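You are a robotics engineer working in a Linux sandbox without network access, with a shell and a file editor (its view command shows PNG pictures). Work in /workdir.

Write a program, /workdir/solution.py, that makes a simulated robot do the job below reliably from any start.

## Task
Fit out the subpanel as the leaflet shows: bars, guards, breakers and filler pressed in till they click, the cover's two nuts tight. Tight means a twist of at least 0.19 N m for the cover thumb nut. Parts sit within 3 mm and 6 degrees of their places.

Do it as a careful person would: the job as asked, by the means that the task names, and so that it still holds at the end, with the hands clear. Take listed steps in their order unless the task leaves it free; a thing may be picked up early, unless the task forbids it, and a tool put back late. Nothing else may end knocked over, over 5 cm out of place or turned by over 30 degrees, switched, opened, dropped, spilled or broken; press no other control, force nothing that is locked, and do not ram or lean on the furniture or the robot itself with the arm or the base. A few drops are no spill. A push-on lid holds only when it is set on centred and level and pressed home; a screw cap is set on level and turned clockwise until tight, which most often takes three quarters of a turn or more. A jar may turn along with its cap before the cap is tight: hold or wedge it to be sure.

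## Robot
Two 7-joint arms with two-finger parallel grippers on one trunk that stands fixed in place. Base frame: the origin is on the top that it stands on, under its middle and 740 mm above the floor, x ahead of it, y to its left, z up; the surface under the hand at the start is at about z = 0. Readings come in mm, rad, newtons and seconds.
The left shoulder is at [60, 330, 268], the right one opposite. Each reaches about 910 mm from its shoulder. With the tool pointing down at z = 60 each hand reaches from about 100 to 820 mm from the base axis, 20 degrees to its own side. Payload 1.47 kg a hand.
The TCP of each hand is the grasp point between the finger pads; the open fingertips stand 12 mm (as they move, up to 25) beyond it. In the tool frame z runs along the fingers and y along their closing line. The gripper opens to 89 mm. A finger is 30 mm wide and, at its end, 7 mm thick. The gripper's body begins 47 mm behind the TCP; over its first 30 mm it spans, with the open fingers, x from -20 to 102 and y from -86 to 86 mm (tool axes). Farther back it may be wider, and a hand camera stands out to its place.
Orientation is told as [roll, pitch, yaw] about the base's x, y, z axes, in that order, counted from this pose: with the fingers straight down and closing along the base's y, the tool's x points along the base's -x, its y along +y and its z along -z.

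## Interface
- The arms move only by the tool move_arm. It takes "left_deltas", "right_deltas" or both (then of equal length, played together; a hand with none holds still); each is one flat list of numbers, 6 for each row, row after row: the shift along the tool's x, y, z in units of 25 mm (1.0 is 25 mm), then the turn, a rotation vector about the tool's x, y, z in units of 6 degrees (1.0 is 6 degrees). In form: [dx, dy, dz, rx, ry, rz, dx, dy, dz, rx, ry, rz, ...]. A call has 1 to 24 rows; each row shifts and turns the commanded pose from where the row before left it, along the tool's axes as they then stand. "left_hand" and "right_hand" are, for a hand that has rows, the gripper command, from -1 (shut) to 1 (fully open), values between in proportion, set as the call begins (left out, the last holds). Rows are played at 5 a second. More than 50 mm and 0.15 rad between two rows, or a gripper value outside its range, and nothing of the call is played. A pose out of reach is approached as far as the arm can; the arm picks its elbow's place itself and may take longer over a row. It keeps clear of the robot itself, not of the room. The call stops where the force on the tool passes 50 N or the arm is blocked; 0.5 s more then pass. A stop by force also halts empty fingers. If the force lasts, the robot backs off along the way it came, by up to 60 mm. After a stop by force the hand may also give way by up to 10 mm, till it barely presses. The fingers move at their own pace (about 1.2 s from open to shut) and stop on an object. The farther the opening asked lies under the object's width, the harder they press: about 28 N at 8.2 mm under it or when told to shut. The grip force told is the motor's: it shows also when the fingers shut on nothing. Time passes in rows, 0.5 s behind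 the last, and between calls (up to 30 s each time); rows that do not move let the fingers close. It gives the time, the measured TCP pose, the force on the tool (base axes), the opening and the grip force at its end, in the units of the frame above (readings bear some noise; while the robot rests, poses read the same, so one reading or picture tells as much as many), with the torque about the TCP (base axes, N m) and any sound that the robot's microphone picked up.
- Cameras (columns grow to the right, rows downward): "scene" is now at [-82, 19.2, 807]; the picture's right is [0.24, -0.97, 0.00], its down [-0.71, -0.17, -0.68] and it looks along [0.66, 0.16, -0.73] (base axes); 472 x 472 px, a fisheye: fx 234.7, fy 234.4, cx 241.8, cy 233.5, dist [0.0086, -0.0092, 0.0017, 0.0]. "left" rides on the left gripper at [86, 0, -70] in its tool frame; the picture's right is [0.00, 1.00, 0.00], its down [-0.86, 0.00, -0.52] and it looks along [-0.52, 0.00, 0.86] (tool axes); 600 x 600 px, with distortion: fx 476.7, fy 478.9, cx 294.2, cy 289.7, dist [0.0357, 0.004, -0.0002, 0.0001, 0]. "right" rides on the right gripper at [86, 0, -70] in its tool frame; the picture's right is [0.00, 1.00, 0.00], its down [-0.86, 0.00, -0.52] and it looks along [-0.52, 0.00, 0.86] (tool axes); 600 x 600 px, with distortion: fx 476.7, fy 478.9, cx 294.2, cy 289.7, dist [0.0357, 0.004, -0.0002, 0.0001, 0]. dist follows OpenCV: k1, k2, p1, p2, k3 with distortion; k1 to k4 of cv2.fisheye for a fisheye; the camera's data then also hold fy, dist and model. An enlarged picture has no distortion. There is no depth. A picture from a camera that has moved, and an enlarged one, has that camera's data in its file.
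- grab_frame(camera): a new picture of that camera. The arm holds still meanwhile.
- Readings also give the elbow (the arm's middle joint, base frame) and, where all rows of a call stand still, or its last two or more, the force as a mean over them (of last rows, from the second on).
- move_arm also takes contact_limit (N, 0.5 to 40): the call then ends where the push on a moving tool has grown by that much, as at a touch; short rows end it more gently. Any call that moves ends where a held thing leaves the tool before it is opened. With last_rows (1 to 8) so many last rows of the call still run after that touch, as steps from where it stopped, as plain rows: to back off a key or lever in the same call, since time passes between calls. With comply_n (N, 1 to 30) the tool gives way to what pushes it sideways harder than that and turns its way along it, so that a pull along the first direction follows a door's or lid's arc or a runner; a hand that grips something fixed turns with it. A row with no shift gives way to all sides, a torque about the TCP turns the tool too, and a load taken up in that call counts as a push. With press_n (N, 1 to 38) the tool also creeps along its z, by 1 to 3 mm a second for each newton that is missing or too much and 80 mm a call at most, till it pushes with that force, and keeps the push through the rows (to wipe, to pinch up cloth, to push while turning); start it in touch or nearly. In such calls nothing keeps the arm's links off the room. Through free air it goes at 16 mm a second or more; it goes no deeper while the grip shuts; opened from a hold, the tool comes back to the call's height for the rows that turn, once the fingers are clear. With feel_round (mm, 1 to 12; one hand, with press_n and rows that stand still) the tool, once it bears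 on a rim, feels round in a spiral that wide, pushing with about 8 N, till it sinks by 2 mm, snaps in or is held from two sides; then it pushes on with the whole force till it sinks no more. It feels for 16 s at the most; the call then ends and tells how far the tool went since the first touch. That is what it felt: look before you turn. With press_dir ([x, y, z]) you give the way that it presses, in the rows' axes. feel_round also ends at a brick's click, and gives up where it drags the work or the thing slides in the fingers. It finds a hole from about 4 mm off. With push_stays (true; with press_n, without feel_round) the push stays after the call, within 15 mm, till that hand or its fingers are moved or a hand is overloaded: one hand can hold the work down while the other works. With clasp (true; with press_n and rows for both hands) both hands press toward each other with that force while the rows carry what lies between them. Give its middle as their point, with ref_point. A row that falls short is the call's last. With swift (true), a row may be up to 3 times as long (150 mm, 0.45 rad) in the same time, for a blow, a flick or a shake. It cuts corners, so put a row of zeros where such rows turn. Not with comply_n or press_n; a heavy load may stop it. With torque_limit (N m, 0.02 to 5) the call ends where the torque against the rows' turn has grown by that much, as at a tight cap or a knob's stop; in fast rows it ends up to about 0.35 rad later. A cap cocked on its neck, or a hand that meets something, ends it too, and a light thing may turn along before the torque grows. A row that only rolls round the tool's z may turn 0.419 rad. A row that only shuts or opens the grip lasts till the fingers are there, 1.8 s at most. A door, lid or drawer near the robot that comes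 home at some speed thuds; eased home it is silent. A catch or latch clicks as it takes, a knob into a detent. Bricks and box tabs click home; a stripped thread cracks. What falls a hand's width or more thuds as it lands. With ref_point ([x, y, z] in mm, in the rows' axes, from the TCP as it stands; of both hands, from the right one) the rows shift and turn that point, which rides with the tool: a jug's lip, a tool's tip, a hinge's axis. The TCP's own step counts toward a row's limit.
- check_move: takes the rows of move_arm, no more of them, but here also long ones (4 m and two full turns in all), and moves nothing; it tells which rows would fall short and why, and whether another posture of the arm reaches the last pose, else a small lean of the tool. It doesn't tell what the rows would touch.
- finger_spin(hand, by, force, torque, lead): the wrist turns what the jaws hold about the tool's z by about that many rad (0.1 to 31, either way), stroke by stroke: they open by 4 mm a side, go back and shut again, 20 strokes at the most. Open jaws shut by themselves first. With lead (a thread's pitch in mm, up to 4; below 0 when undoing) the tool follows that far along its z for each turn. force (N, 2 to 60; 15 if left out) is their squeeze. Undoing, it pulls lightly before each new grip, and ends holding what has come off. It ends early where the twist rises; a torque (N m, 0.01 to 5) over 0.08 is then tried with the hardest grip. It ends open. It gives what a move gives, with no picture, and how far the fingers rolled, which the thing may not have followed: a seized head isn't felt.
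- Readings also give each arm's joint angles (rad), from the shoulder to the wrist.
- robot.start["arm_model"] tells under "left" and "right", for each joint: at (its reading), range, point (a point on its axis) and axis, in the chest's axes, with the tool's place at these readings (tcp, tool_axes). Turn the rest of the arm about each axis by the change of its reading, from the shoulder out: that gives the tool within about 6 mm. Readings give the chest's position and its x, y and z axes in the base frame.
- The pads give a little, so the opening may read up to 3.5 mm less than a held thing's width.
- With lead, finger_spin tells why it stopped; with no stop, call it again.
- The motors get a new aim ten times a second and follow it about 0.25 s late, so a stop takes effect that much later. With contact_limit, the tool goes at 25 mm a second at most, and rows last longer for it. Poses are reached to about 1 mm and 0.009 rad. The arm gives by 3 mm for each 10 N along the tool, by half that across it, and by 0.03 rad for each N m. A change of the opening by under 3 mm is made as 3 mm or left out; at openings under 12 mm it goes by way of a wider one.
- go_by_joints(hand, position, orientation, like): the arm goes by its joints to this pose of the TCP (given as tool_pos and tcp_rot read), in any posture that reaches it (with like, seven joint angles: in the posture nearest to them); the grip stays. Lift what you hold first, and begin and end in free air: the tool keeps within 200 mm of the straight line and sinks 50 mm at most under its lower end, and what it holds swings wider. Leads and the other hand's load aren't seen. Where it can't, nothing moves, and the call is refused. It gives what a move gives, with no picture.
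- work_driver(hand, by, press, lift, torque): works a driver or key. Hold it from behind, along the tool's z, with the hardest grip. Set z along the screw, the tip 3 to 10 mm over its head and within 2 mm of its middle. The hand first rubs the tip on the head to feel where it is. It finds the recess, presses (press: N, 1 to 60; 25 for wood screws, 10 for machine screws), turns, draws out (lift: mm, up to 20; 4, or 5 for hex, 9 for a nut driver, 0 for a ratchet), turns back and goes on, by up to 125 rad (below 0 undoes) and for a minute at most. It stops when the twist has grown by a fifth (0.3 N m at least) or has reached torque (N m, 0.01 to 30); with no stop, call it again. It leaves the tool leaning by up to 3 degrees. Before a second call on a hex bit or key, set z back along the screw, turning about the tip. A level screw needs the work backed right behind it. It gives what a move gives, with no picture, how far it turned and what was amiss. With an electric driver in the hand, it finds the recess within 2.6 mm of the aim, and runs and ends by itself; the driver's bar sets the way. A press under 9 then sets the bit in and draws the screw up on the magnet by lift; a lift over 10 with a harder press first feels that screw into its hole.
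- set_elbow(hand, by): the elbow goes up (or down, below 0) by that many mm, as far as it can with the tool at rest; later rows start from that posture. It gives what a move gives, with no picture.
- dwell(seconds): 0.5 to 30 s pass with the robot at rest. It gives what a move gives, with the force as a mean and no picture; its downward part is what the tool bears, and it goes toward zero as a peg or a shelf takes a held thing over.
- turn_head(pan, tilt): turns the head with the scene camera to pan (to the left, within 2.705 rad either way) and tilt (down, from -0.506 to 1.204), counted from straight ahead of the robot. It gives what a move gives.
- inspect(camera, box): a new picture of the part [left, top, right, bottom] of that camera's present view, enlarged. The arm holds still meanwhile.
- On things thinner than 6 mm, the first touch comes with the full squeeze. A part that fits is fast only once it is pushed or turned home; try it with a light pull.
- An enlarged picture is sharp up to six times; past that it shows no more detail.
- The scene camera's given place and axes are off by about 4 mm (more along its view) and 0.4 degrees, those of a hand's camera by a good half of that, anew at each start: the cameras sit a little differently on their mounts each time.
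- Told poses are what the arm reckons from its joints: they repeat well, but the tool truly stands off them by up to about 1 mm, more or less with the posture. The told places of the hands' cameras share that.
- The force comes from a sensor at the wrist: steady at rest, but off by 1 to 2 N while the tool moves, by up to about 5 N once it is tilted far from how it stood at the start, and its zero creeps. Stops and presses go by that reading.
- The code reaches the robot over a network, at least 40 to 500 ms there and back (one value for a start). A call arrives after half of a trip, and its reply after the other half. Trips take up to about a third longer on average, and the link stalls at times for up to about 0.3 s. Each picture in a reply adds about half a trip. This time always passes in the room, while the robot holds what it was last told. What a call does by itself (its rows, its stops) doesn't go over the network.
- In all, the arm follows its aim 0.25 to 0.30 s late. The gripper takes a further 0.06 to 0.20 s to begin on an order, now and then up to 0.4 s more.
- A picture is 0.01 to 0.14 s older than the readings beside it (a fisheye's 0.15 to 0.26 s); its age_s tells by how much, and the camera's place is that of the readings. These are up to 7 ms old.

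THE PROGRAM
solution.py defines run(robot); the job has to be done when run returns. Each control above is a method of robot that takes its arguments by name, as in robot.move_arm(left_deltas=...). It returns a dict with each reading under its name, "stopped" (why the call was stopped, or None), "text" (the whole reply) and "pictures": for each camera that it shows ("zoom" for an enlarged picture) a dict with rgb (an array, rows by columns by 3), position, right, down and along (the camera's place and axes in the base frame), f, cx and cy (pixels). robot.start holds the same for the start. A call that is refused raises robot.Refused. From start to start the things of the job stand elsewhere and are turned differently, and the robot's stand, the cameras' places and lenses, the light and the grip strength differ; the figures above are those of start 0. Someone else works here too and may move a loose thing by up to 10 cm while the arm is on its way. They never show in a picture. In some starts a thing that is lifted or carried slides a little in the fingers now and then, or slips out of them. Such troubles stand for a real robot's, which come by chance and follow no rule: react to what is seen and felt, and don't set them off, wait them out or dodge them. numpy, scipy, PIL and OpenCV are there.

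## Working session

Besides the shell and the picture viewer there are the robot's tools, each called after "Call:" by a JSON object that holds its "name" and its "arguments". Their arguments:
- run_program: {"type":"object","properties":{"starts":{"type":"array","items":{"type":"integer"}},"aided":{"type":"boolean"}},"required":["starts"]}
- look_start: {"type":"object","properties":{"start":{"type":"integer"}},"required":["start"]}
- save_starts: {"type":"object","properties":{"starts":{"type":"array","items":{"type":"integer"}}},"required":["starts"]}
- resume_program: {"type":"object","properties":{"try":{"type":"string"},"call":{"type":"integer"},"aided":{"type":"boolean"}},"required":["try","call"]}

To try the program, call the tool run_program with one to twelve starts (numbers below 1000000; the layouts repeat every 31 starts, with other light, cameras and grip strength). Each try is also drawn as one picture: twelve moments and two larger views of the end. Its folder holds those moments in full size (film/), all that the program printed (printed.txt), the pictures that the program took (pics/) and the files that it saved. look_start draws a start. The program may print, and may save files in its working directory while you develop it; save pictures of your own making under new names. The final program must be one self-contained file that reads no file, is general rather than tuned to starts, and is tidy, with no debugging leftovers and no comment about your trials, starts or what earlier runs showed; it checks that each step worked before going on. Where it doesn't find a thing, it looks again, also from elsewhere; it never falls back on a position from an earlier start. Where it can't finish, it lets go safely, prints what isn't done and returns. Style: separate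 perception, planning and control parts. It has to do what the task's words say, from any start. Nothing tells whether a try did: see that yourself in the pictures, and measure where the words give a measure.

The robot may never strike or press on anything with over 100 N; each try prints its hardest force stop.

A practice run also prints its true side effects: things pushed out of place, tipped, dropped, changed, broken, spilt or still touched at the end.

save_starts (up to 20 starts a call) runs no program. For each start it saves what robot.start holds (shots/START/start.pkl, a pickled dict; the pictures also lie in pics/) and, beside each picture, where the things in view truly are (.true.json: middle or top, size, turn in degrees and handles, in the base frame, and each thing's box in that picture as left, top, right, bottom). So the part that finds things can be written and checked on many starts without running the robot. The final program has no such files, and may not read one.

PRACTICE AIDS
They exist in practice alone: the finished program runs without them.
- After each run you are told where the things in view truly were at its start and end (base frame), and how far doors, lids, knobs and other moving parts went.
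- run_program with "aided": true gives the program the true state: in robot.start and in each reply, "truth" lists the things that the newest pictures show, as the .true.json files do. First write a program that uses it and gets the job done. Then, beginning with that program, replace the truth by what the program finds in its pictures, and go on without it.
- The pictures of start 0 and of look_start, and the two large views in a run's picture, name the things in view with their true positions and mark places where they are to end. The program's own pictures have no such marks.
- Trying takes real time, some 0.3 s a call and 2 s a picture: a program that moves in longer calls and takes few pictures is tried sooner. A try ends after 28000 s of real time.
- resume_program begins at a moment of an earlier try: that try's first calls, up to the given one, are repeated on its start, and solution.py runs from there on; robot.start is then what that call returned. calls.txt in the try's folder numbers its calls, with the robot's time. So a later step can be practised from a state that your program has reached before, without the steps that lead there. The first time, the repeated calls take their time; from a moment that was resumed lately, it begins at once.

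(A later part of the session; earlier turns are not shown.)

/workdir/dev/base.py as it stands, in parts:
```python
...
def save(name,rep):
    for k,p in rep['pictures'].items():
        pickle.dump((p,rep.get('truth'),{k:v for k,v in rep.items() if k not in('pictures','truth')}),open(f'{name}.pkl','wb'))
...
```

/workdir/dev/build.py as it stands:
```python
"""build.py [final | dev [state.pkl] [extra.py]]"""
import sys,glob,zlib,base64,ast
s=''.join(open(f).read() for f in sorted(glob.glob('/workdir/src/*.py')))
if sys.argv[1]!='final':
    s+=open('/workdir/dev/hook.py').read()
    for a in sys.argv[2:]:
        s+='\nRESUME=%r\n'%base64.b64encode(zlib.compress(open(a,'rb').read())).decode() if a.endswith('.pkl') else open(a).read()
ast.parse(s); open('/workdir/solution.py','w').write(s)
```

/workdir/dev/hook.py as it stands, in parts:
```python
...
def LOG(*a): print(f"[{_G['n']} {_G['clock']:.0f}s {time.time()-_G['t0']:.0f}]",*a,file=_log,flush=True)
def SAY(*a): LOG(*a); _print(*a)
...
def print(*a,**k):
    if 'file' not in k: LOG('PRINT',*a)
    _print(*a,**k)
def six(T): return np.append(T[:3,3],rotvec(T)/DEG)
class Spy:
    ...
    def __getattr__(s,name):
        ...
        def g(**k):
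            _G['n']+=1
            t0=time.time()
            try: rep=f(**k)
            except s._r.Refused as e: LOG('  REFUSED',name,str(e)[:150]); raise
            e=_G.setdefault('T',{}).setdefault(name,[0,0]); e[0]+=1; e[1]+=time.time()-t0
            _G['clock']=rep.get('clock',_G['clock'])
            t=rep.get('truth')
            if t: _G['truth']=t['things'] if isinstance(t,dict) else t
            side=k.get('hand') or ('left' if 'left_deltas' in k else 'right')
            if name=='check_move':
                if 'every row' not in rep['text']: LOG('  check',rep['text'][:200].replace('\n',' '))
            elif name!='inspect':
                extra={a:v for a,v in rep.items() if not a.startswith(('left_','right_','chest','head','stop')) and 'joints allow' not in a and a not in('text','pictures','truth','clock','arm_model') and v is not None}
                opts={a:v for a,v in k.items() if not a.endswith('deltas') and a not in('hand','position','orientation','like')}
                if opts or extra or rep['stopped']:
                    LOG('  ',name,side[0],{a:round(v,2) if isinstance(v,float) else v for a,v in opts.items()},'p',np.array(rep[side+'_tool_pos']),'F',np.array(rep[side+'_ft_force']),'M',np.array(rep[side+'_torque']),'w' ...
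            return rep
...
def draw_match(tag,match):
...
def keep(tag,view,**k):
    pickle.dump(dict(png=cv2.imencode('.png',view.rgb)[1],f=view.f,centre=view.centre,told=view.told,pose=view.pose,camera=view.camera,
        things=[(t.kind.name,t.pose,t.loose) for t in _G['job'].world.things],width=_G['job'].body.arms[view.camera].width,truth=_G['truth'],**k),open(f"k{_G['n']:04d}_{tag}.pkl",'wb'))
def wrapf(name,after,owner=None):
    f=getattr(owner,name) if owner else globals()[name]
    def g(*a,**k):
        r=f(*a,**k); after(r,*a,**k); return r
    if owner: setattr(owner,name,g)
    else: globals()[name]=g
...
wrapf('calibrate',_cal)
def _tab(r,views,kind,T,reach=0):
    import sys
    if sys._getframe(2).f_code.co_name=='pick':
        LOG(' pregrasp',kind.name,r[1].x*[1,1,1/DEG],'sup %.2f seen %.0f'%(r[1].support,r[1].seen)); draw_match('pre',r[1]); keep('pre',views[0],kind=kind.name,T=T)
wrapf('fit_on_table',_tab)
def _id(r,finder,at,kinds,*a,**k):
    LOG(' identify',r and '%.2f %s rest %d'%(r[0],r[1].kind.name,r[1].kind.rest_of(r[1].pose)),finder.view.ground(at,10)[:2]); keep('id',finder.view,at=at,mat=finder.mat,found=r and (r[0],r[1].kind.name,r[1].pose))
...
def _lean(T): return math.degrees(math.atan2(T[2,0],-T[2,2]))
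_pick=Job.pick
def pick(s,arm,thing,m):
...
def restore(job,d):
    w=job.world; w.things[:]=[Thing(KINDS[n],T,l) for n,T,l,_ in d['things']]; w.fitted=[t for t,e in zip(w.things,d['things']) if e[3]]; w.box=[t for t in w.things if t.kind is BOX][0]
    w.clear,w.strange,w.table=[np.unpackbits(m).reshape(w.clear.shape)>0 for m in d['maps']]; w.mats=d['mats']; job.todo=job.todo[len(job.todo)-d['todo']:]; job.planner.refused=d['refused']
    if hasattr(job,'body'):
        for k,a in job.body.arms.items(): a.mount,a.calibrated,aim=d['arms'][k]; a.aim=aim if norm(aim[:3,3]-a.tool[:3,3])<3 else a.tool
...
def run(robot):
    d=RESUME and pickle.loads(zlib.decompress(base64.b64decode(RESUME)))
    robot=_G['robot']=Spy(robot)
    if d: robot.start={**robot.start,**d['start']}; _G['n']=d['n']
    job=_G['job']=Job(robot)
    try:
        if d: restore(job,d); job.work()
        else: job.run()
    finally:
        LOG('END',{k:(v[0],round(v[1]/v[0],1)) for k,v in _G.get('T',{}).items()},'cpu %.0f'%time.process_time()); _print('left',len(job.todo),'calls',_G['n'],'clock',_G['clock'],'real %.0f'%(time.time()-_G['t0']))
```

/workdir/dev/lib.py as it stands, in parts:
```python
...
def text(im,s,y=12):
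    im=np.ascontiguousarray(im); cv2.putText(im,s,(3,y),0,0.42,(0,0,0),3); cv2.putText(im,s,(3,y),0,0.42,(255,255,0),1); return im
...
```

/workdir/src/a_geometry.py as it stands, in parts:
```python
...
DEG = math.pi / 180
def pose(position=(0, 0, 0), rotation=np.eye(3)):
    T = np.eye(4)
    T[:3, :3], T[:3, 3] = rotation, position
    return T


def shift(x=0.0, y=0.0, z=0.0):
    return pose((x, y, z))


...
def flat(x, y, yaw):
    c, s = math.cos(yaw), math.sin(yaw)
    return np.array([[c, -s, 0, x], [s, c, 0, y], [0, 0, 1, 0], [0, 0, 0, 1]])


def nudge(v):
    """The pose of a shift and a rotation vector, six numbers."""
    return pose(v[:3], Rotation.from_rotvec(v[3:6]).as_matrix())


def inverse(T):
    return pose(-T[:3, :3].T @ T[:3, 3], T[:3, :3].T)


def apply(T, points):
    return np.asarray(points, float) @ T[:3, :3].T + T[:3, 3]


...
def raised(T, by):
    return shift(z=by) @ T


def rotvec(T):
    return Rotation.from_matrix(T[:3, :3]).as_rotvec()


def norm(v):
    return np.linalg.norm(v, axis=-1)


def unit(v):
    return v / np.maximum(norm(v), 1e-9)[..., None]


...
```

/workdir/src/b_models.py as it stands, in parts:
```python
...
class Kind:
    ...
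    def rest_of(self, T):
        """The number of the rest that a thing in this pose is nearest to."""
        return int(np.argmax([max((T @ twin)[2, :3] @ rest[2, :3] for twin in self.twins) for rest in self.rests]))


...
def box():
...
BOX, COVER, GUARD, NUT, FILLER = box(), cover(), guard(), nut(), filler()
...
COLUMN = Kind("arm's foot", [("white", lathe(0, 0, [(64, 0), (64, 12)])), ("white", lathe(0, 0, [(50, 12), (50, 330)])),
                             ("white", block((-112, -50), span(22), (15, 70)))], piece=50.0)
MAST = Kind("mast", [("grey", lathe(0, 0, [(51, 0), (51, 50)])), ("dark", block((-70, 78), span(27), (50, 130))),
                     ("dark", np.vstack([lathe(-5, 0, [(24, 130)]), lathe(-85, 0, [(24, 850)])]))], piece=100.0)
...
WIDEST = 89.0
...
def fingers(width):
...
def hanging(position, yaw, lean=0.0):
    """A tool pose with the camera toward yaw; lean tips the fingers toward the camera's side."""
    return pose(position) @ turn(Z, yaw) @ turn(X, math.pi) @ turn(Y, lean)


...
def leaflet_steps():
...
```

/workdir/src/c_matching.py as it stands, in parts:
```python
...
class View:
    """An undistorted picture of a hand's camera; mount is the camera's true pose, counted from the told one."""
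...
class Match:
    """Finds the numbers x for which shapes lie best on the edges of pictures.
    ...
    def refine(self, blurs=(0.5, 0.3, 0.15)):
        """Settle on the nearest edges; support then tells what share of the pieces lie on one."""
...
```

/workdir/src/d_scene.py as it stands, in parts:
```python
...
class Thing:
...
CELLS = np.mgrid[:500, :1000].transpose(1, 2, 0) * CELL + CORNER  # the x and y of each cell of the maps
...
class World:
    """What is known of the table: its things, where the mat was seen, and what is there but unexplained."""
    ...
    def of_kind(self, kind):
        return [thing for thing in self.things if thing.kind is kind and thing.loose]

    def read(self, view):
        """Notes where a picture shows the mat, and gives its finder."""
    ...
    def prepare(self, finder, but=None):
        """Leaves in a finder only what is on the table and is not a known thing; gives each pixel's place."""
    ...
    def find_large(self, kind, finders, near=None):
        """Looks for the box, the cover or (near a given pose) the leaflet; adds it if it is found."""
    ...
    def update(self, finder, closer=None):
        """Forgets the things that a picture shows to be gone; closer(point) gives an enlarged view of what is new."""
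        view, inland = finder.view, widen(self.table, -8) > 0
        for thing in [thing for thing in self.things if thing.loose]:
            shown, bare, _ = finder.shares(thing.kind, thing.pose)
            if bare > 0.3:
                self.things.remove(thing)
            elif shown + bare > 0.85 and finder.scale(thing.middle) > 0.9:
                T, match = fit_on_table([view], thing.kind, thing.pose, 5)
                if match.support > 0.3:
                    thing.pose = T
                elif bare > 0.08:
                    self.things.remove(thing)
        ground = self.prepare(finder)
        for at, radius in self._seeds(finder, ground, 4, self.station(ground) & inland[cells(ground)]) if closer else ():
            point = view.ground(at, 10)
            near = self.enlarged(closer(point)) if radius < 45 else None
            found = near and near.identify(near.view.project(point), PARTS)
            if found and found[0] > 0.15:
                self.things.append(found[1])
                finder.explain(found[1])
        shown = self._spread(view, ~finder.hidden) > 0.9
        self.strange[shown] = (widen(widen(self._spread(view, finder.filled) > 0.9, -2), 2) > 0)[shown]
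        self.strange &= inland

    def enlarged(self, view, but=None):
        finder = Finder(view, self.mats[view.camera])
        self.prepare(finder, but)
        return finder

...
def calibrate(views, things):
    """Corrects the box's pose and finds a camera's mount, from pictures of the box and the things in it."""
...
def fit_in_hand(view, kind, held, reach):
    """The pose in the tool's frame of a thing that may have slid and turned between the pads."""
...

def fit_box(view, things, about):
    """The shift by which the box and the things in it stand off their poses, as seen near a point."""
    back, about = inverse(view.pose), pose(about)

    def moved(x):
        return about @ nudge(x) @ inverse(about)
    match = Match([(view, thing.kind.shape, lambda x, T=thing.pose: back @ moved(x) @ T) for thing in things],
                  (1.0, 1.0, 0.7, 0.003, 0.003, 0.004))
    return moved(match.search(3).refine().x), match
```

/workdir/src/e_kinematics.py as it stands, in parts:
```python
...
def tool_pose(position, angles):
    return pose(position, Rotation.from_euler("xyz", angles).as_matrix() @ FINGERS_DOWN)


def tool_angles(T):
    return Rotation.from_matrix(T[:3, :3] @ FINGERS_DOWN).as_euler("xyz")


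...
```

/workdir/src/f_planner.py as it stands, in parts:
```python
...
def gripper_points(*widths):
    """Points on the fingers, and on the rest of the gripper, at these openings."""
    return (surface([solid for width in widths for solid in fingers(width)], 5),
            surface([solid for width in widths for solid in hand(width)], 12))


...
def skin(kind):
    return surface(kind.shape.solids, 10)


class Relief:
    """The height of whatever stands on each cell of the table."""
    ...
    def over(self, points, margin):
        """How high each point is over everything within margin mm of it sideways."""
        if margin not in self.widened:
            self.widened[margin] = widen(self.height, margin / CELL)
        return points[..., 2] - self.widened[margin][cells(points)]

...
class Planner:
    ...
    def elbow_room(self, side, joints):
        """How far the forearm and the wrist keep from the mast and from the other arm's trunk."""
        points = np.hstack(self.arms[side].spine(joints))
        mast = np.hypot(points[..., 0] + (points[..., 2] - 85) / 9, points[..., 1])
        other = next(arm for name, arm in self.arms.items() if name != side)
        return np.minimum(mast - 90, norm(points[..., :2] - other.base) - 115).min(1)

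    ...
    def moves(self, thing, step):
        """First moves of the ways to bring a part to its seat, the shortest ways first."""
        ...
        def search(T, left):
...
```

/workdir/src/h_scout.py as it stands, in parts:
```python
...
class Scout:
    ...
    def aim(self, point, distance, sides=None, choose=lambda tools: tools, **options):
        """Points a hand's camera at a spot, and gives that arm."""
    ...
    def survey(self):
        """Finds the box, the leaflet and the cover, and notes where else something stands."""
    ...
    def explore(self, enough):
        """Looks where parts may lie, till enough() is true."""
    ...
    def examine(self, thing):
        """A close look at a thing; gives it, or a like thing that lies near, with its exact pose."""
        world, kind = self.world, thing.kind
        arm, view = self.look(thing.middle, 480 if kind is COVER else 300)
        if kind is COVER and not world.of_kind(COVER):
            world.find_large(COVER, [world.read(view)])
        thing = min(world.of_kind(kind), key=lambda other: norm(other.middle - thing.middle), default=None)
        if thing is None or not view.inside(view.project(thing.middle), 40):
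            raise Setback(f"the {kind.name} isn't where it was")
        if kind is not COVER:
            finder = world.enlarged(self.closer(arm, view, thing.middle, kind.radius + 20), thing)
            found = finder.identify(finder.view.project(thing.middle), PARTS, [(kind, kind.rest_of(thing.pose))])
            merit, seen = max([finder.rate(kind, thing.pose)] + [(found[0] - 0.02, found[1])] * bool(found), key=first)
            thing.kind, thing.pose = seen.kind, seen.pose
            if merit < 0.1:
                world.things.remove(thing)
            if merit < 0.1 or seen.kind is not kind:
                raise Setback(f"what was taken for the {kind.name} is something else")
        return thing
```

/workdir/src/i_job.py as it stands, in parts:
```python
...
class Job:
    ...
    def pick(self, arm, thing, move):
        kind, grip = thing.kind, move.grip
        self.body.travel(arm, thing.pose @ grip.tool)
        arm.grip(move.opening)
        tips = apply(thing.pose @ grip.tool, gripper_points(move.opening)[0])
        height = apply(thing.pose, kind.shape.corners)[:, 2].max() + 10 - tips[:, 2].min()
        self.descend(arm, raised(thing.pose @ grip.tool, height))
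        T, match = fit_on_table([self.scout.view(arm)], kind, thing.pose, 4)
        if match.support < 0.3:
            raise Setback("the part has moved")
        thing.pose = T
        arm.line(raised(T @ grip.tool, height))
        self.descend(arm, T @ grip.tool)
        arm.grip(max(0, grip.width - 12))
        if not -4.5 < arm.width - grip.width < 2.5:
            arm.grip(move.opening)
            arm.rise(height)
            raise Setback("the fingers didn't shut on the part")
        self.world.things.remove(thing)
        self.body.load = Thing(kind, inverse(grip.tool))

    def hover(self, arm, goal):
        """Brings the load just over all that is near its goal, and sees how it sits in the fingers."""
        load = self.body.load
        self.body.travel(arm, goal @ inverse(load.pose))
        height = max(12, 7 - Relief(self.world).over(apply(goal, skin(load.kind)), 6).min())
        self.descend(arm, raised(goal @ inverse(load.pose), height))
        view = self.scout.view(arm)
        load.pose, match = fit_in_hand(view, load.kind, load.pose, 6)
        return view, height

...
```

```bash
cd /workdir; export OMP_NUM_THREADS=1 OPENBLAS_NUM_THREADS=1; cat > src/g_control.py <<'E'

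# =============================================================================
# Control: the arms' moves, grips and pictures
# =============================================================================


class Setback(Exception):
    """Something went otherwise than planned; the job looks again and tries anew."""


class Arm:
    def __init__(self, robot, side):
        self.robot, self.side = robot, side
        self.mount, self.calibrated = np.eye(4), False
        self.clicked = False
        self._note(robot.start)
        self.aim = self.tool  # the commanded pose, from which the rows of a move count

    def _note(self, reply):
        def reading(name):
            return reply[f"{self.side}_{name}"]
        self.tool = tool_pose(reading("tool_pos"), reading("tcp_rot"))
        self.joints, self.width = np.array(reading("joint angles")), reading("width")
        self.force, self.torque = np.array(reading("ft_force")), np.array(reading("torque"))
        self.stopped, self.text = reply["stopped"] or "", reply["text"]
        self.clicked |= "snap" in str(reply.get("heard"))

    def _call(self, control, **arguments):
        try:
            self._note(getattr(self.robot, control)(**arguments))
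        except self.robot.Refused as refusal:
            self.stopped = ""
            raise Setback(f"the robot refused a move: {refusal}") from None

    def _play(self, rows, width=None, **options):
        if width is not None:
            options[f"{self.side}_hand"] = float(np.clip(2 * width / WIDEST - 1, -1, 1))
        options = {name: value for name, value in options.items() if value is not None}
        self._call("move_arm", **{f"{self.side}_deltas": np.ravel(rows).tolist()}, **options)

    def _rows(self, goal, step, swing=0.1):
        """Rows that lead straight to a pose."""
        change = inverse(self.aim) @ goal
        twist = rotvec(change)
        count = max(1, math.ceil(max(norm(change[:3, 3]) / step, norm(twist) / swing)))
        return [[*Rotation.from_rotvec(-twist * k / count).apply(change[:3, 3] / count / 25), *(twist / count / (6 * DEG))]
                for k in range(count)]

    def _check_arrival(self, goal):
        miss = norm(self.tool[:3, 3] - goal[:3, 3])
        self.aim = goal if miss < 3 and not self.stopped else self.tool
        if self.stopped or miss > 8:
            raise Setback(f"a move fell short by {miss:.0f} mm {self.stopped}")

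    def _verdict(self, goal):
        try:
            return self.robot.check_move(**{f"{self.side}_deltas": np.ravel(self._rows(goal, 100, 0.5)).tolist()})["text"]
        except self.robot.Refused:
            return ""

    def can_reach(self, goal):
        """Whether the robot would go straight to this pose."""
        return "every row is in reach" in self._verdict(goal)

    def can_take(self, goal):
        """Whether the robot has any posture for this pose."""
        return "no clear posture" not in self._verdict(goal)

    def line(self, goal, step=25.0, touch=None, width=None):
        """Goes straight to a pose. With touch, it stops where it meets so many newtons, and tells whether it did."""
        rows = self._rows(goal, step)
        for k in range(0, len(rows), 24):
            self._play(rows[k:k + 24], width, contact_limit=touch)
            if self.stopped:
                break
        if touch and "as much as was asked" in self.stopped:
            way = unit(goal[:3, 3] - self.aim[:3, 3])
            self.aim = pose(self.aim[:3, 3] + way * (way @ (self.tool[:3, 3] - self.aim[:3, 3])), goal[:3, :3])
            return True
        self._check_arrival(goal)
        return False

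    def rise(self, by, **options):
        return self.line(raised(self.aim, by), **options)

    def sink(self, goal, width=None):
        """Sinks through what should be free air."""
        if self.line(goal, 5, 8, width):
            self.rise(30)
            raise Setback("something is in the way")

    def swing(self, goal, joints):
        """Goes by the joints to a pose, in the posture nearest to these angles."""
        self._call("go_by_joints", hand=self.side, position=goal[:3, 3].tolist(), orientation=tool_angles(goal).tolist(), like=joints.tolist())
        self._check_arrival(goal)

    def grip(self, width):
        self._play([[0] * 6], width)

    def press(self, force, seconds, **options):
        """Pushes straight down with this force."""
        self._play([[0] * 6] * round(5 * seconds), press_n=force, press_dir=(-self.aim[2, :3]).tolist(), **options)
        self.aim = self.tool

    def spin(self, by, **options):
        self._call("finger_spin", hand=self.side, by=by, **options)
        self.aim = self.tool

    def picture(self, box=(5, 5, 595, 595)):
        reply = self.robot.inspect(camera=self.side, box=[int(value) for value in box])
        return View(reply["pictures"]["zoom"], self.side, self.mount)


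class Body:
    """Both arms, moved one at a time along planned routes."""

    def __init__(self, robot, planner):
        self.planner, self.arms = planner, {side: Arm(robot, side) for side in planner.arms}
        self.load = None  # a thing in the working hand, with its pose in the tool's frame

    def parking(self, side):
        base = self.planner.arms[side].base
        return hanging((base[0], base[1] + math.copysign(500, base[1]), 380), math.copysign(math.pi / 2, base[1]))

    def park(self, arm):
        if norm(arm.tool[:3, 3] - self.parking(arm.side)[:3, 3]) > 30:
            self.travel(arm, self.parking(arm.side))

    def use(self, side):
        """This arm, with the other out of its way."""
        for arm in self.arms.values():
            if arm.side != side:
                self.park(arm)
        return self.arms[side]

    def travel(self, arm, goal):
        """Brings the tool to a free place straight over a pose that it can reach from there."""
        load = self.load and apply(self.load.pose, skin(self.load.kind))
        route = self.planner.route(arm.side, arm.aim, arm.joints, goal, arm.width, load)
        arm.stopped = ""
        try:
            if route is None:
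                raise Setback("there is no route")
            if route.lift[2, 3] > arm.aim[2, 3]:
                arm.line(route.lift)
            for waypoint in route.waypoints:
                arm.swing(*waypoint)
            if arm.aim[2, 3] > goal[2, 3] + 1 and not arm.can_reach(goal):
                raise Setback("a pose is out of reach")
        except Setback:
            if not arm.stopped:
                self.planner.refused.append((arm.side, goal))
            raise
E
cat > src/i_handling.py <<'E'

# =============================================================================
# Handling: taking a part, setting it down, and fitting it
# =============================================================================


class Handler:
    """Carries out one planned move of one thing."""

    def __init__(self, scout, thing, move):
        self.scout, self.body, self.world = scout, scout.body, scout.world
        self.thing, self.kind, self.move = thing, thing.kind, move
        self.arm = self.body.use(move.side)

    def pick(self):
        arm, thing, grip, opening = self.arm, self.thing, self.move.grip, self.move.opening
        self.body.travel(arm, thing.pose @ grip.tool)
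        tips = apply(thing.pose @ grip.tool, gripper_points(opening)[0])
        height = apply(thing.pose, self.kind.shape.corners)[:, 2].max() + 10 - tips[:, 2].min()
        arm.sink(raised(thing.pose @ grip.tool, height), opening)
        if abs(arm.width - opening) > 3:
            arm.grip(opening)
        tool = self.scout.confirm(arm, thing) @ grip.tool
        arm.line(raised(tool, height))
        arm.sink(tool)
        arm.grip(max(0, grip.width - 12))
        if not self.holds():
            arm.grip(opening)
            arm.rise(height)
            raise Setback("the fingers didn't shut on the part")
        self.world.things.remove(thing)
        self.body.load = Thing(self.kind, inverse(grip.tool))

    def holds(self):
        return -4.5 < self.arm.width - self.move.grip.width < 2.5

    def hover(self, goal):
        """Brings the load just over all that is near its goal, and sees how it sits in the fingers."""
        arm, load = self.arm, self.body.load
        tool = goal @ inverse(load.pose)
        height = max(12, 7 + 0.07 * self.kind.radius - Relief(self.world).over(apply(goal, skin(self.kind)), 6).min())
        if norm(arm.aim[:2, 3] - tool[:2, 3]) > 8:
            self.body.travel(arm, tool)
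        arm.sink(raised(tool, height))
        view = self.scout.view(arm)
        for reach in (6, 15):
            held, match = fit_in_hand(view, self.kind, load.pose, reach)
            if self.holds() and match.support > 0.4:
                load.pose = held
                return view, height
        raise Setback("the part isn't seen between the fingers")

    def let_go(self, opening, T, loose):
        self.thing, self.body.load = Thing(self.kind, T, loose), None
        self.world.things.append(self.thing)
        self.arm.grip(opening)

    def set_down(self, goal):
        arm = self.arm
        self.hover(goal)
        tool = goal @ inverse(self.body.load.pose)
        arm.line(raised(tool, 6))
        arm.line(raised(tool, -3), 1.5, touch=3)
        self.let_go(self.move.opening, goal, True)
        arm.rise(15, step=5)

    def put_back(self):
        """After a setback: gets the hand empty, with its load back where it came from."""
        arm = self.arm
        arm.grip(max(0, self.move.grip.width - 12))
        if self.holds():
            self.set_down(self.thing.pose)
        else:
            self.body.load = None
            self.world.forget(arm.tool[:3, 3], 150)

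    def fit(self, step):
        """Sets the load on its seat and makes it fast there."""
        arm, world, goal = self.arm, self.world, self.move.goal
        for attempt in range(3):
            view, height = self.hover(goal)
            change, match = fit_box(view, [world.box] + world.fitted, goal[:3, 3])
            tool = change @ goal @ inverse(self.body.load.pose)
            arm.line(raised(tool, height))
            arm.clicked = False
            arm.line(raised(tool, -3), 3, touch=4)
            if self.fasten(tool):
                break
            arm.line(raised(arm.aim, tool[2, 3] + height - arm.aim[2, 3]), 8)
        else:
            raise Setback("the part doesn't go home")
        self.let_go(self.move.grip.width + 6, world.box.pose @ step.seat, False)
        world.fitted.append(self.thing)
        arm.rise(20, step=8)

    def fasten(self, tool):
        arm = self.arm
        if self.kind is NUT:
            for _ in range(3):
                arm.spin(25, force=15, torque=0.25, lead=1.0)
            return True
        if self.kind is COVER:
            if arm.tool[2, 3] - tool[2, 3] > 3:
                arm.press(10, 1, feel_round=3)
            return arm.tool[2, 3] - tool[2, 3] < 3
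        if arm.tool[2, 3] - tool[2, 3] > 4.5:
            arm.press(12, 1, feel_round=3)
        for force in (20, 38):
            if not arm.clicked:
                arm.press(force, 2, comply_n=4)
        return arm.clicked
E
rm src/i_job.py; cat > src/j_job.py <<'E'

# =============================================================================
# The job: fetch each part, turn it upright where need be, and fit it
# =============================================================================


class Job:
    def __init__(self, robot):
        feet = [Thing(COLUMN, shift(*model["point"][0][:2]), False) for model in map(robot.start["arm_model"].get, ("left", "right"))]
        self.world = World(feet + [Thing(MAST, shift(), False)])
        self.planner = Planner(robot.start, self.world)
        self.body = Body(robot, self.planner)
        self.scout = Scout(self.body)
        self.todo = leaflet_steps()

    def run(self):
        self.scout.survey()
        self.scout.calibrate("left")
        wanted = Counter(step.kind for step in self.todo)
        self.scout.explore(lambda: all(len(self.world.of_kind(kind)) >= count for kind, count in wanted.items()))
        self.work()

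    def work(self):
        while self.todo and self.do(self.todo[0]):
            self.todo.pop(0)
        for arm in self.body.arms.values():
            self.body.park(arm)
        for step in self.todo:
            print(f"Not done: {step.name}")

    def do(self, step):
        doubtful, setbacks, fitted = False, 0, len(self.world.fitted)
        for _ in range(16):
            try:
                self.advance(step, doubtful)
                doubtful = False
            except Setback as setback:
                print(f"{step.name}: {setback}")
                doubtful, setbacks = True, setbacks + 1
            if len(self.world.fitted) > fitted:
                return True
            if setbacks > 3 or self.body.load:
                break
        return False

    def advance(self, step, doubtful):
        """Makes one move with the step's part."""
        kind = step.kind
        if not self.scout.explore(lambda: self.world.of_kind(kind)):
            raise Setback("the part isn't in sight")
        thing = min(self.world.of_kind(kind), key=lambda t: norm(t.middle - self.world.box.middle) + 1000 * (kind.rest_of(t.pose) > 0))
        if doubtful:
            thing = self.scout.examine(thing)
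        move = self.choose(thing, step)
        self.scout.calibrate(move.side)
        handler = Handler(self.scout, thing, move)
        handler.pick()
        try:
            handler.fit(step) if move.final else handler.set_down(move.goal)
        except Setback as setback:
            if self.body.load:
                print(f"{step.name}: {setback}")
                handler.put_back()
            raise

    def choose(self, thing, step):
        """The best planned move whose poses the robot can take."""
        for move in itertools.islice(self.planner.moves(thing, step), 12):
            arm = self.body.use(move.side)
            beyond = [T @ move.grip.tool for T in (thing.pose, move.goal) if not arm.can_take(T @ move.grip.tool)]
            if not beyond:
                return move
            self.planner.refused += [(move.side, tool) for tool in beyond]
        raise Setback("there is no way to take the part")


def run(robot):
    Job(robot).run()
E
python3 - <<'E'
def sub(f,a,b,n=1):
    s=open(f).read(); assert s.count(a)>=1,(f,a); open(f,'w').write(s.replace(a,b) if n==0 else s.replace(a,b,n))
sub('src/f_planner.py','other.base) - 115','other.base) - 130')
d='src/d_scene.py'
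s=open(d).read()
i=s.index('def fit_box(')
s=s[:i]+'''def fit_near(view, things, about, spread, reach):
    """The shift by which things stand off their poses, all together, as seen near a point."""
    back, about = inverse(view.pose), pose(about)

    def moved(x):
        return about @ nudge(x) @ inverse(about)
    match = Match([(view, thing.kind.shape, lambda x, T=thing.pose: back @ moved(x) @ T) for thing in things], spread)
    return moved(match.search(reach).refine().x), match


def fit_box(view, things, about):
    return fit_near(view, things, about, (1.0, 1.0, 0.7, 0.003, 0.003, 0.004), 3)
'''
open(d,'w').write(s)
sub(d,'''        ground = self.prepare(finder)
        for at, radius''','''        if closer and not any(thing.kind is COVER for thing in self.things):
            self.find_large(COVER, [finder])
        ground = self.prepare(finder)
        for at, radius''')
sub(d,'''    def enlarged(self''','''    def forget(self, point, radius):
        """Takes the mat round a point as unseen."""
        self.clear &= norm(CELLS - point[:2]) > radius

    def enlarged(self''')
h='src/h_scout.py'
sub(h,'''        if kind is COVER and not world.of_kind(COVER):
            world.find_large(COVER, [world.read(view)])
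''','')
open(h,'a').write('''
    def confirm(self, arm, thing):
        """From just over a thing: sees that it still lies as thought, and gives its pose as this arm sees it."""
        kind = thing.kind
        spread = (3, 3, 0.8, 0.003, 0.003, 3 / kind.radius if kind is not NUT else 1e-4)
        change, match = fit_near(self.view(arm), [thing], thing.middle, spread, 6)
        if match.support < 0.35:
            raise Setback("the part has moved")
        seen, thing.pose = change @ thing.pose, flat(*change[:2, 3], rotvec(change)[2]) @ thing.pose
        return seen
''')
k='dev/hook.py'
s=open(k).read()
i=s.index('def _tab('); j=s.index('def _id(')
s=s[:i]+'''def _near(r,view,things,about,spread,reach):
    if things[0].kind is not BOX:
        kind=things[0].kind; LOG(' pregrasp',kind.name,r[1].x*[1,1,1,1/DEG,1/DEG,1/DEG],'sup %.2f seen %.0f'%(r[1].support,r[1].seen)); draw_match('pre',r[1]); keep('pre',view,kind=kind.name,T=things[0].pose)
wrapf('fit_near',_near)
'''+s[j:]
i=s.index('_pick=Job.pick'); j=s.index('KINDS=')
s=s[:i]+'''_pick=Handler.pick
def pick(s):
    thing,m=s.thing,s.move
    LOG('MOVE',thing.kind.name,m.side,'from',thing.middle,'r%d'%thing.kind.rest_of(thing.pose),'final' if m.final else 'rest %d'%thing.kind.rest_of(m.goal),'lean %.0f>%.0f w %.0f/%.0f'%(_lean(thing.pose@m.grip.tool),_lean(m.goal@m.grip.tool),m.grip.width,m.opening),'to',m.goal[:3,3]); _pick(s)
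Handler.pick=pick
_fasten=Handler.fasten
def fasten(s,tool):
    LOG(' TOUCH',s.arm.tool[:3,3]-tool[:3,3],s.arm.clicked); r=_fasten(s,tool); LOG(' HOME',r,six(s.arm.tool@inverse(pose(s.arm.tool[:3,3])@pose(rotation=tool[:3,:3])))[3:],s.arm.tool[:3,3]-tool[:3,3]); return r
Handler.fasten=fasten
_arr=Arm._check_arrival
def arr(s,goal):
    e=s.tool[:3,3]-goal[:3,3]; _G.setdefault('E',[]).append((_G['n'],*e,*rotvec(pose(rotation=s.tool[:3,:3]@goal[:3,:3].T))/DEG))
    if norm(e)>2: LOG('  MISS',e,'F',s.force,s.text[:300].replace('\\n',' | ') if norm(e)>6 else '')
    return _arr(s,goal)
Arm._check_arrival=arr
'''+s[j:]
s=s.replace("if d: restore(job,d); job.work()","if d: restore(job,d); job.work()").replace("        LOG('END',","        np.save('E.npy',np.array(_G.get('E',[]))); LOG('END',")
s=s.replace("a not in('hand','position','orientation','like')","a not in('hand','position','orientation','like','press_dir')")
open(k,'w').write(s)
E
cat > dev/exp6.py <<'E'
_work=Job.work
def work(job):
    x=round(_G['robot'].start['pictures']['left']['position'][0],1)
    v=SUBSETS[min(SUBSETS,key=lambda k:abs(k-x))]
    job.todo=[job.todo[k] for k in v]
    if abs(x-333)>1:
        job.body.arms['left'].calibrated=False; job.body.arms['left'].mount=np.eye(4)
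    while job.todo:
        ok=job.do(job.todo[0]); job.todo.pop(0)
        if job.body.load: break
Job.work=work
def _seat(r,h,step):
    arm=h.arm; arm.rise(50); v=h.scout.view(arm); cv2.imwrite(f"o{_G['n']:04d}_done.jpg",(255*(v.rgb[...,::-1]/255.)**0.65).astype('uint8')); keep('done',v,kind=step.kind.name)
    c=apply(h.world.box.pose@step.seat,step.kind.middle); o=min(_G['truth'],key=lambda o:norm(np.array(o['centre'])-c)); SAY('SEATED',step.name,arm.clicked,c,o['name'],o['centre'],o['tilt'],o['yaw'])
wrapf('fit',_seat,Handler)
def _spin(r,arm,*a,**k): LOG(arm.text[:900].replace('\n',' | '))
wrapf('spin',_spin,Arm)
E
grep -n "fit_on_table\|Job\.\(seat\|pick\)" dev/hook.py
```

```text
(no output)
```

Call:
{"name": "save_starts", "arguments": {"starts": [96,127]}}

```text
shots/96: start.pkl, pics/000_scene.true.json, pics/000_right.true.json, pics/000_left.true.json
shots/127: start.pkl, pics/000_scene.true.json, pics/000_right.true.json, pics/000_left.true.json
```

```bash
cd /workdir; export OMP_NUM_THREADS=1 OPENBLAS_NUM_THREADS=1; python3 - <<'E'
import pickle
for s in (3,96,127):
    d=pickle.load(open(f'shots/{s}/start.pkl','rb')); print(s,d['pictures']['left']['position'])
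E
```

```text
3 [333.  272.3 400.4]
96 [384.6 380.2 434.2]
127 [293.8 265.6 419.2]
```

```bash
cd /workdir; echo 'SUBSETS={333:[0,2],276:[4,5,9],262:[10,11,12],384.6:[1,3],293.8:[8,10,13]}' >> dev/exp6.py; python3 dev/build.py dev runs/016_start3/s0073.pkl dev/exp6.py
```

```text
(no output)
```

Call:
{"name": "run_program", "arguments": {"starts": [3,34,65,96,127], "aided": true}}

```text
start 3: the program ran to its end; ended at 169 s after 88 calls; force stops 0; side effects: sp ground is still touched; picture: runs/021_start3/film.png
truly, at the start (base frame, mm): subpanel cover middle [287.0, -370.0, 11.0], turned -168.0 degrees; neutral bar middle [334.0, 186.0, 7.0], turned -69.0 degrees; ground bar middle [476.0, 26.0, 7.0], turned -124.0 degrees; lug guard middle [183.0, 19.0, 10.0], turned 153.0 degrees; lug guard middle [487.0, 386.0, 10.0], turned 178.0 degrees; main breaker middle [466.0, 164.0, 25.0], turned -29.0 degrees; blue-handled breaker middle [444.0, 282.0, 12.0], turned -156.0 degrees; red-handled breaker middle [308.0, 407.0, 12.0], turned 15.0 degrees; red-handled breaker middle [470.0, -89.0, 12.0], turned 97.0 degrees; blue-handled breaker middle [39.0, 200.0, 12.0], turned 161.0 degrees; ground fault breaker middle [627.0, 287.0, 12.0], turned 167.0 degrees; filler plate middle [144.0, 121.0, 9.0], turned 64.0 degrees; subpanel leaflet middle [634.0, -20.0, 133.0], turned -90.0 degrees
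truly, at the end (base frame, mm): subpanel cover middle [287.0, -370.0, 11.0], turned -168.0 degrees; neutral bar middle [334.0, 186.0, 7.0], turned -69.0 degrees; ground bar middle [260.0, -69.0, 125.0], turned 90.0 degrees; lug guard middle [183.0, 19.0, 10.0], turned 153.0 degrees; lug guard middle [487.0, 386.0, 10.0], turned 178.0 degrees; main breaker middle [466.0, 164.0, 25.0], turned -29.0 degrees; blue-handled breaker middle [444.0, 282.0, 12.0], turned -156.0 degrees; red-handled breaker middle [308.0, 407.0, 12.0], turned 15.0 degrees; blue-handled breaker middle [39.0, 200.0, 12.0], turned 161.0 degrees; ground fault breaker middle [627.0, 287.0, 12.0], turned 167.0 degrees; filler plate middle [144.0, 121.0, 9.0], turned 64.0 degrees; subpanel leaflet middle [634.0, -20.0, 133.0], turned -90.0 degrees; water manifold middle [277.0, -890.0, 42.0], turned -90.0 degrees; air fill valve middle [238.0, -650.0, 21.0], turned -90.0 degrees
ground bar: a move fell short by 15 mm 
ground bar: a move fell short by 11 mm 
left 1 calls 161 clock 169.3 real 375

start 34: the program ran to its end; ended at 371 s after 194 calls; force stops 0; side effects: sp breaker4 is still touched; picture: runs/021_start34/film.png
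truly, at the start (base frame, mm): subpanel cover middle [287.0, -370.0, 11.0], turned -168.0 degrees; neutral bar middle [334.0, 186.0, 7.0], turned -69.0 degrees; ground bar middle [476.0, 26.0, 7.0], turned -124.0 degrees; lug guard middle [183.0, 19.0, 10.0], turned 153.0 degrees; lug guard middle [487.0, 386.0, 10.0], turned 178.0 degrees; main breaker middle [466.0, 164.0, 25.0], turned -29.0 degrees; blue-handled breaker middle [444.0, 282.0, 12.0], turned -156.0 degrees; red-handled breaker middle [308.0, 407.0, 12.0], turned 15.0 degrees; red-handled breaker middle [470.0, -89.0, 12.0], turned 98.0 degrees; blue-handled breaker middle [39.0, 201.0, 12.0], turned 161.0 degrees; ground fault breaker middle [627.0, 288.0, 12.0], turned 167.0 degrees; filler plate middle [144.0, 121.0, 9.0], turned 64.0 degrees; subpanel leaflet middle [634.0, -20.0, 133.0], turned -90.0 degrees
truly, at the end (base frame, mm): subpanel cover middle [287.0, -370.0, 11.0], turned -168.0 degrees; neutral bar middle [334.0, 186.0, 7.0], turned -69.0 degrees; ground bar middle [476.0, 26.0, 7.0], turned -124.0 degrees; lug guard middle [183.0, 19.0, 10.0], turned 153.0 degrees; lug guard middle [487.0, 386.0, 10.0], turned 178.0 degrees; main breaker middle [330.0, 36.0, 55.0], turned -90.0 degrees; blue-handled breaker middle [330.0, -2.0, 55.0], turned -90.0 degrees; red-handled breaker middle [308.0, 407.0, 12.0], turned 15.0 degrees; blue-handled breaker middle [39.0, 201.0, 12.0], turned 161.0 degrees; ground fault breaker middle [329.0, -102.0, 55.0], turned -90.0 degrees; filler plate middle [144.0, 121.0, 9.0], turned 64.0 degrees; subpanel leaflet middle [634.0, -20.0, 133.0], turned -90.0 degrees; water manifold middle [278.0, -890.0, 42.0], turned -90.0 degrees; air fill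 valve middle [238.0, -650.0, 21.0], turned -90.0 degrees
main breaker: a move fell short by 11 mm 
blue breaker in bay 3: the robot refused a move: it found no way there; nothing moved
blue breaker in bay 3: the robot refused a move: it found no way there; nothing moved
blue breaker in bay 3: a move fell short by 21 mm 
ground fault breaker: the robot refused a move: it found no way there; nothing moved
ground fault breaker: the robot refused a move: it found no way there; nothing moved
ground fault breaker: a move fell short by 23 mm 
left 0 calls 267 clock 371.0 real 894

start 65: the program ran to its end; ended at 178 s after 42 calls; force stops 0; side effects: none; picture: runs/021_start65/film.png
truly, at the start (base frame, mm): subpanel cover middle [287.0, -370.0, 11.0], turned -168.0 degrees; neutral bar middle [334.0, 186.0, 7.0], turned -69.0 degrees; ground bar middle [476.0, 26.0, 7.0], turned -124.0 degrees; lug guard middle [183.0, 19.0, 10.0], turned 153.0 degrees; lug guard middle [487.0, 386.0, 10.0], turned 178.0 degrees; main breaker middle [466.0, 164.0, 25.0], turned -29.0 degrees; blue-handled breaker middle [444.0, 282.0, 12.0], turned -156.0 degrees; red-handled breaker middle [308.0, 407.0, 12.0], turned 15.0 degrees; red-handled breaker middle [470.0, -89.0, 12.0], turned 97.0 degrees; blue-handled breaker middle [39.0, 200.0, 12.0], turned 161.0 degrees; ground fault breaker middle [627.0, 287.0, 12.0], turned 167.0 degrees; filler plate middle [144.0, 121.0, 9.0], turned 64.0 degrees; cover thumb nut middle [250.0, 312.0, 7.0], turned -10.0 degrees; subpanel leaflet middle [634.0, -20.0, 133.0], turned -90.0 degrees
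truly, at the end (base frame, mm): subpanel cover middle [343.0, -400.0, 11.0], turned -169.0 degrees; neutral bar middle [334.0, 186.0, 7.0], turned -69.0 degrees; ground bar middle [476.0, 26.0, 7.0], turned -124.0 degrees; lug guard middle [183.0, 19.0, 10.0], turned 153.0 degrees; lug guard middle [487.0, 386.0, 10.0], turned 178.0 degrees; main breaker middle [466.0, 164.0, 25.0], turned -29.0 degrees; blue-handled breaker middle [444.0, 282.0, 12.0], turned -156.0 degrees; red-handled breaker middle [308.0, 407.0, 12.0], turned 15.0 degrees; red-handled breaker middle [470.0, -89.0, 12.0], turned 97.0 degrees; blue-handled breaker middle [39.0, 200.0, 12.0], turned 161.0 degrees; ground fault breaker middle [627.0, 287.0, 12.0], turned 167.0 degrees; filler plate middle [144.0, 121.0, 9.0], turned 64.0 degrees; cover thumb nut middle [192.0, 283.0, 7.0], turned 35.0 degrees; cover thumb nut middle [250.0, 312.0, 7.0], turned -10.0 degrees; water manifold middle [277.0, -890.0, 42.0], turned -90.0 degrees; air fill valve middle [238.0, -650.0, 21.0], turned -90.0 degrees
cover: the part has moved
cover: the box can't be seen from enough sides
cover: the box can't be seen from enough sides
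cover: the box can't be seen from enough sides
far nut: there is no route
far nut: there is no route
far nut: there is no route
far nut: there is no route
near nut: there is no route
near nut: there is no route
near nut: there is no route
near nut: there is no route
left 0 calls 115 clock 176.8 real 462

start 96: the program ran to its end; ended at 174 s after 101 calls; force stops 0; side effects: none; picture: runs/021_start96/film.png
truly, at the start (base frame, mm): subpanel cover middle [287.0, -370.0, 11.0], turned -168.0 degrees; neutral bar middle [334.0, 186.0, 7.0], turned -69.0 degrees; ground bar middle [476.0, 26.0, 7.0], turned -124.0 degrees; lug guard middle [183.0, 19.0, 10.0], turned 153.0 degrees; lug guard middle [487.0, 386.0, 10.0], turned 178.0 degrees; main breaker middle [466.0, 164.0, 25.0], turned -29.0 degrees; blue-handled breaker middle [444.0, 282.0, 12.0], turned -156.0 degrees; red-handled breaker middle [308.0, 407.0, 12.0], turned 15.0 degrees; red-handled breaker middle [470.0, -89.0, 12.0], turned 97.0 degrees; blue-handled breaker middle [39.0, 200.0, 12.0], turned 161.0 degrees; ground fault breaker middle [627.0, 287.0, 12.0], turned 167.0 degrees; filler plate middle [144.0, 121.0, 9.0], turned 64.0 degrees; cover thumb nut middle [192.0, 283.0, 7.0], turned 35.0 degrees; cover thumb nut middle [250.0, 312.0, 7.0], turned -10.0 degrees; subpanel leaflet middle [634.0, -20.0, 133.0], turned -90.0 degrees
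truly, at the end (base frame, mm): subpanel cover middle [287.0, -370.0, 11.0], turned -168.0 degrees; neutral bar middle [396.0, 20.0, 44.0], turned -90.0 degrees; ground bar middle [476.0, 26.0, 7.0], turned -124.0 degrees; lug guard middle [396.0, -115.0, 48.0], turned 180.0 degrees; lug guard middle [487.0, 386.0, 10.0], turned 178.0 degrees; main breaker middle [466.0, 164.0, 25.0], turned -29.0 degrees; blue-handled breaker middle [444.0, 282.0, 12.0], turned -156.0 degrees; red-handled breaker middle [308.0, 407.0, 12.0], turned 15.0 degrees; red-handled breaker middle [470.0, -89.0, 12.0], turned 97.0 degrees; blue-handled breaker middle [39.0, 200.0, 12.0], turned 161.0 degrees; ground fault breaker middle [627.0, 287.0, 12.0], turned 167.0 degrees; filler plate middle [144.0, 121.0, 9.0], turned 64.0 degrees; cover thumb nut middle [192.0, 283.0, 7.0], turned 35.0 degrees; cover thumb nut middle [250.0, 312.0, 7.0], turned -10.0 degrees; subpanel leaflet middle [634.0, -20.0, 133.0], turned -90.0 degrees; water manifold middle [277.0, -890.0, 42.0], turned -90.0 degrees
solution.py:1452: UserWarning: Gimbal lock detected. Setting third angle to zero since it is not possible to uniquely determine all angles.
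  arm.swing(*waypoint)
neutral bar: a move fell short by 12 mm 
right guard: a move fell short by 30 mm 
left 0 calls 174 clock 173.8 real 427

start 127: the program ran to its end; ended at 240 s after 130 calls; force stops 0; side effects: none; picture: runs/021_start127/film.png
truly, at the start (base frame, mm): subpanel cover middle [287.0, -370.0, 11.0], turned -168.0 degrees; neutral bar middle [334.0, 186.0, 7.0], turned -69.0 degrees; ground bar middle [476.0, 26.0, 7.0], turned -124.0 degrees; lug guard middle [183.0, 19.0, 10.0], turned 153.0 degrees; lug guard middle [487.0, 386.0, 10.0], turned 178.0 degrees; main breaker middle [466.0, 164.0, 25.0], turned -29.0 degrees; blue-handled breaker middle [444.0, 282.0, 12.0], turned -156.0 degrees; red-handled breaker middle [308.0, 407.0, 12.0], turned 15.0 degrees; red-handled breaker middle [470.0, -89.0, 12.0], turned 98.0 degrees; blue-handled breaker middle [39.0, 201.0, 12.0], turned 161.0 degrees; ground fault breaker middle [627.0, 288.0, 12.0], turned 167.0 degrees; filler plate middle [144.0, 121.0, 9.0], turned 64.0 degrees; cover thumb nut middle [192.0, 283.0, 7.0], turned 35.0 degrees; cover thumb nut middle [250.0, 312.0, 7.0], turned -10.0 degrees; subpanel leaflet middle [634.0, -20.0, 133.0], turned -90.0 degrees
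truly, at the end (base frame, mm): subpanel cover middle [331.0, -40.0, 77.0], turned -90.0 degrees; neutral bar middle [334.0, 186.0, 7.0], turned -69.0 degrees; ground bar middle [476.0, 26.0, 7.0], turned -124.0 degrees; lug guard middle [183.0, 19.0, 10.0], turned 153.0 degrees; lug guard middle [487.0, 386.0, 10.0], turned 178.0 degrees; main breaker middle [466.0, 164.0, 25.0], turned -29.0 degrees; blue-handled breaker middle [444.0, 282.0, 12.0], turned -156.0 degrees; red-handled breaker middle [330.0, -53.0, 56.0], turned -91.0 degrees; red-handled breaker middle [601.0, 411.0, 12.0], turned 68.0 degrees; blue-handled breaker middle [39.0, 201.0, 12.0], turned 161.0 degrees; ground fault breaker middle [627.0, 288.0, 12.0], turned 167.0 degrees; filler plate middle [331.0, -129.0, 75.0], turned 90.0 degrees; cover thumb nut middle [192.0, 283.0, 7.0], turned 35.0 degrees; cover thumb nut middle [250.0, 312.0, 7.0], turned -10.0 degrees; subpanel leaflet middle [634.0, -20.0, 133.0], turned -90.0 degrees; blue pex pipe middle [380.0, -560.0, 53.0], turned -90.0 degrees
red breaker in bay 5: a move fell short by 21 mm 
SEATED cover False [330.16 -39.91  77.  ] subpanel cover [330.0, -41.0, 77.0] 0 -90.0
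filler: a move fell short by 10 mm 
left 0 calls 203 clock 239.4 real 559
```

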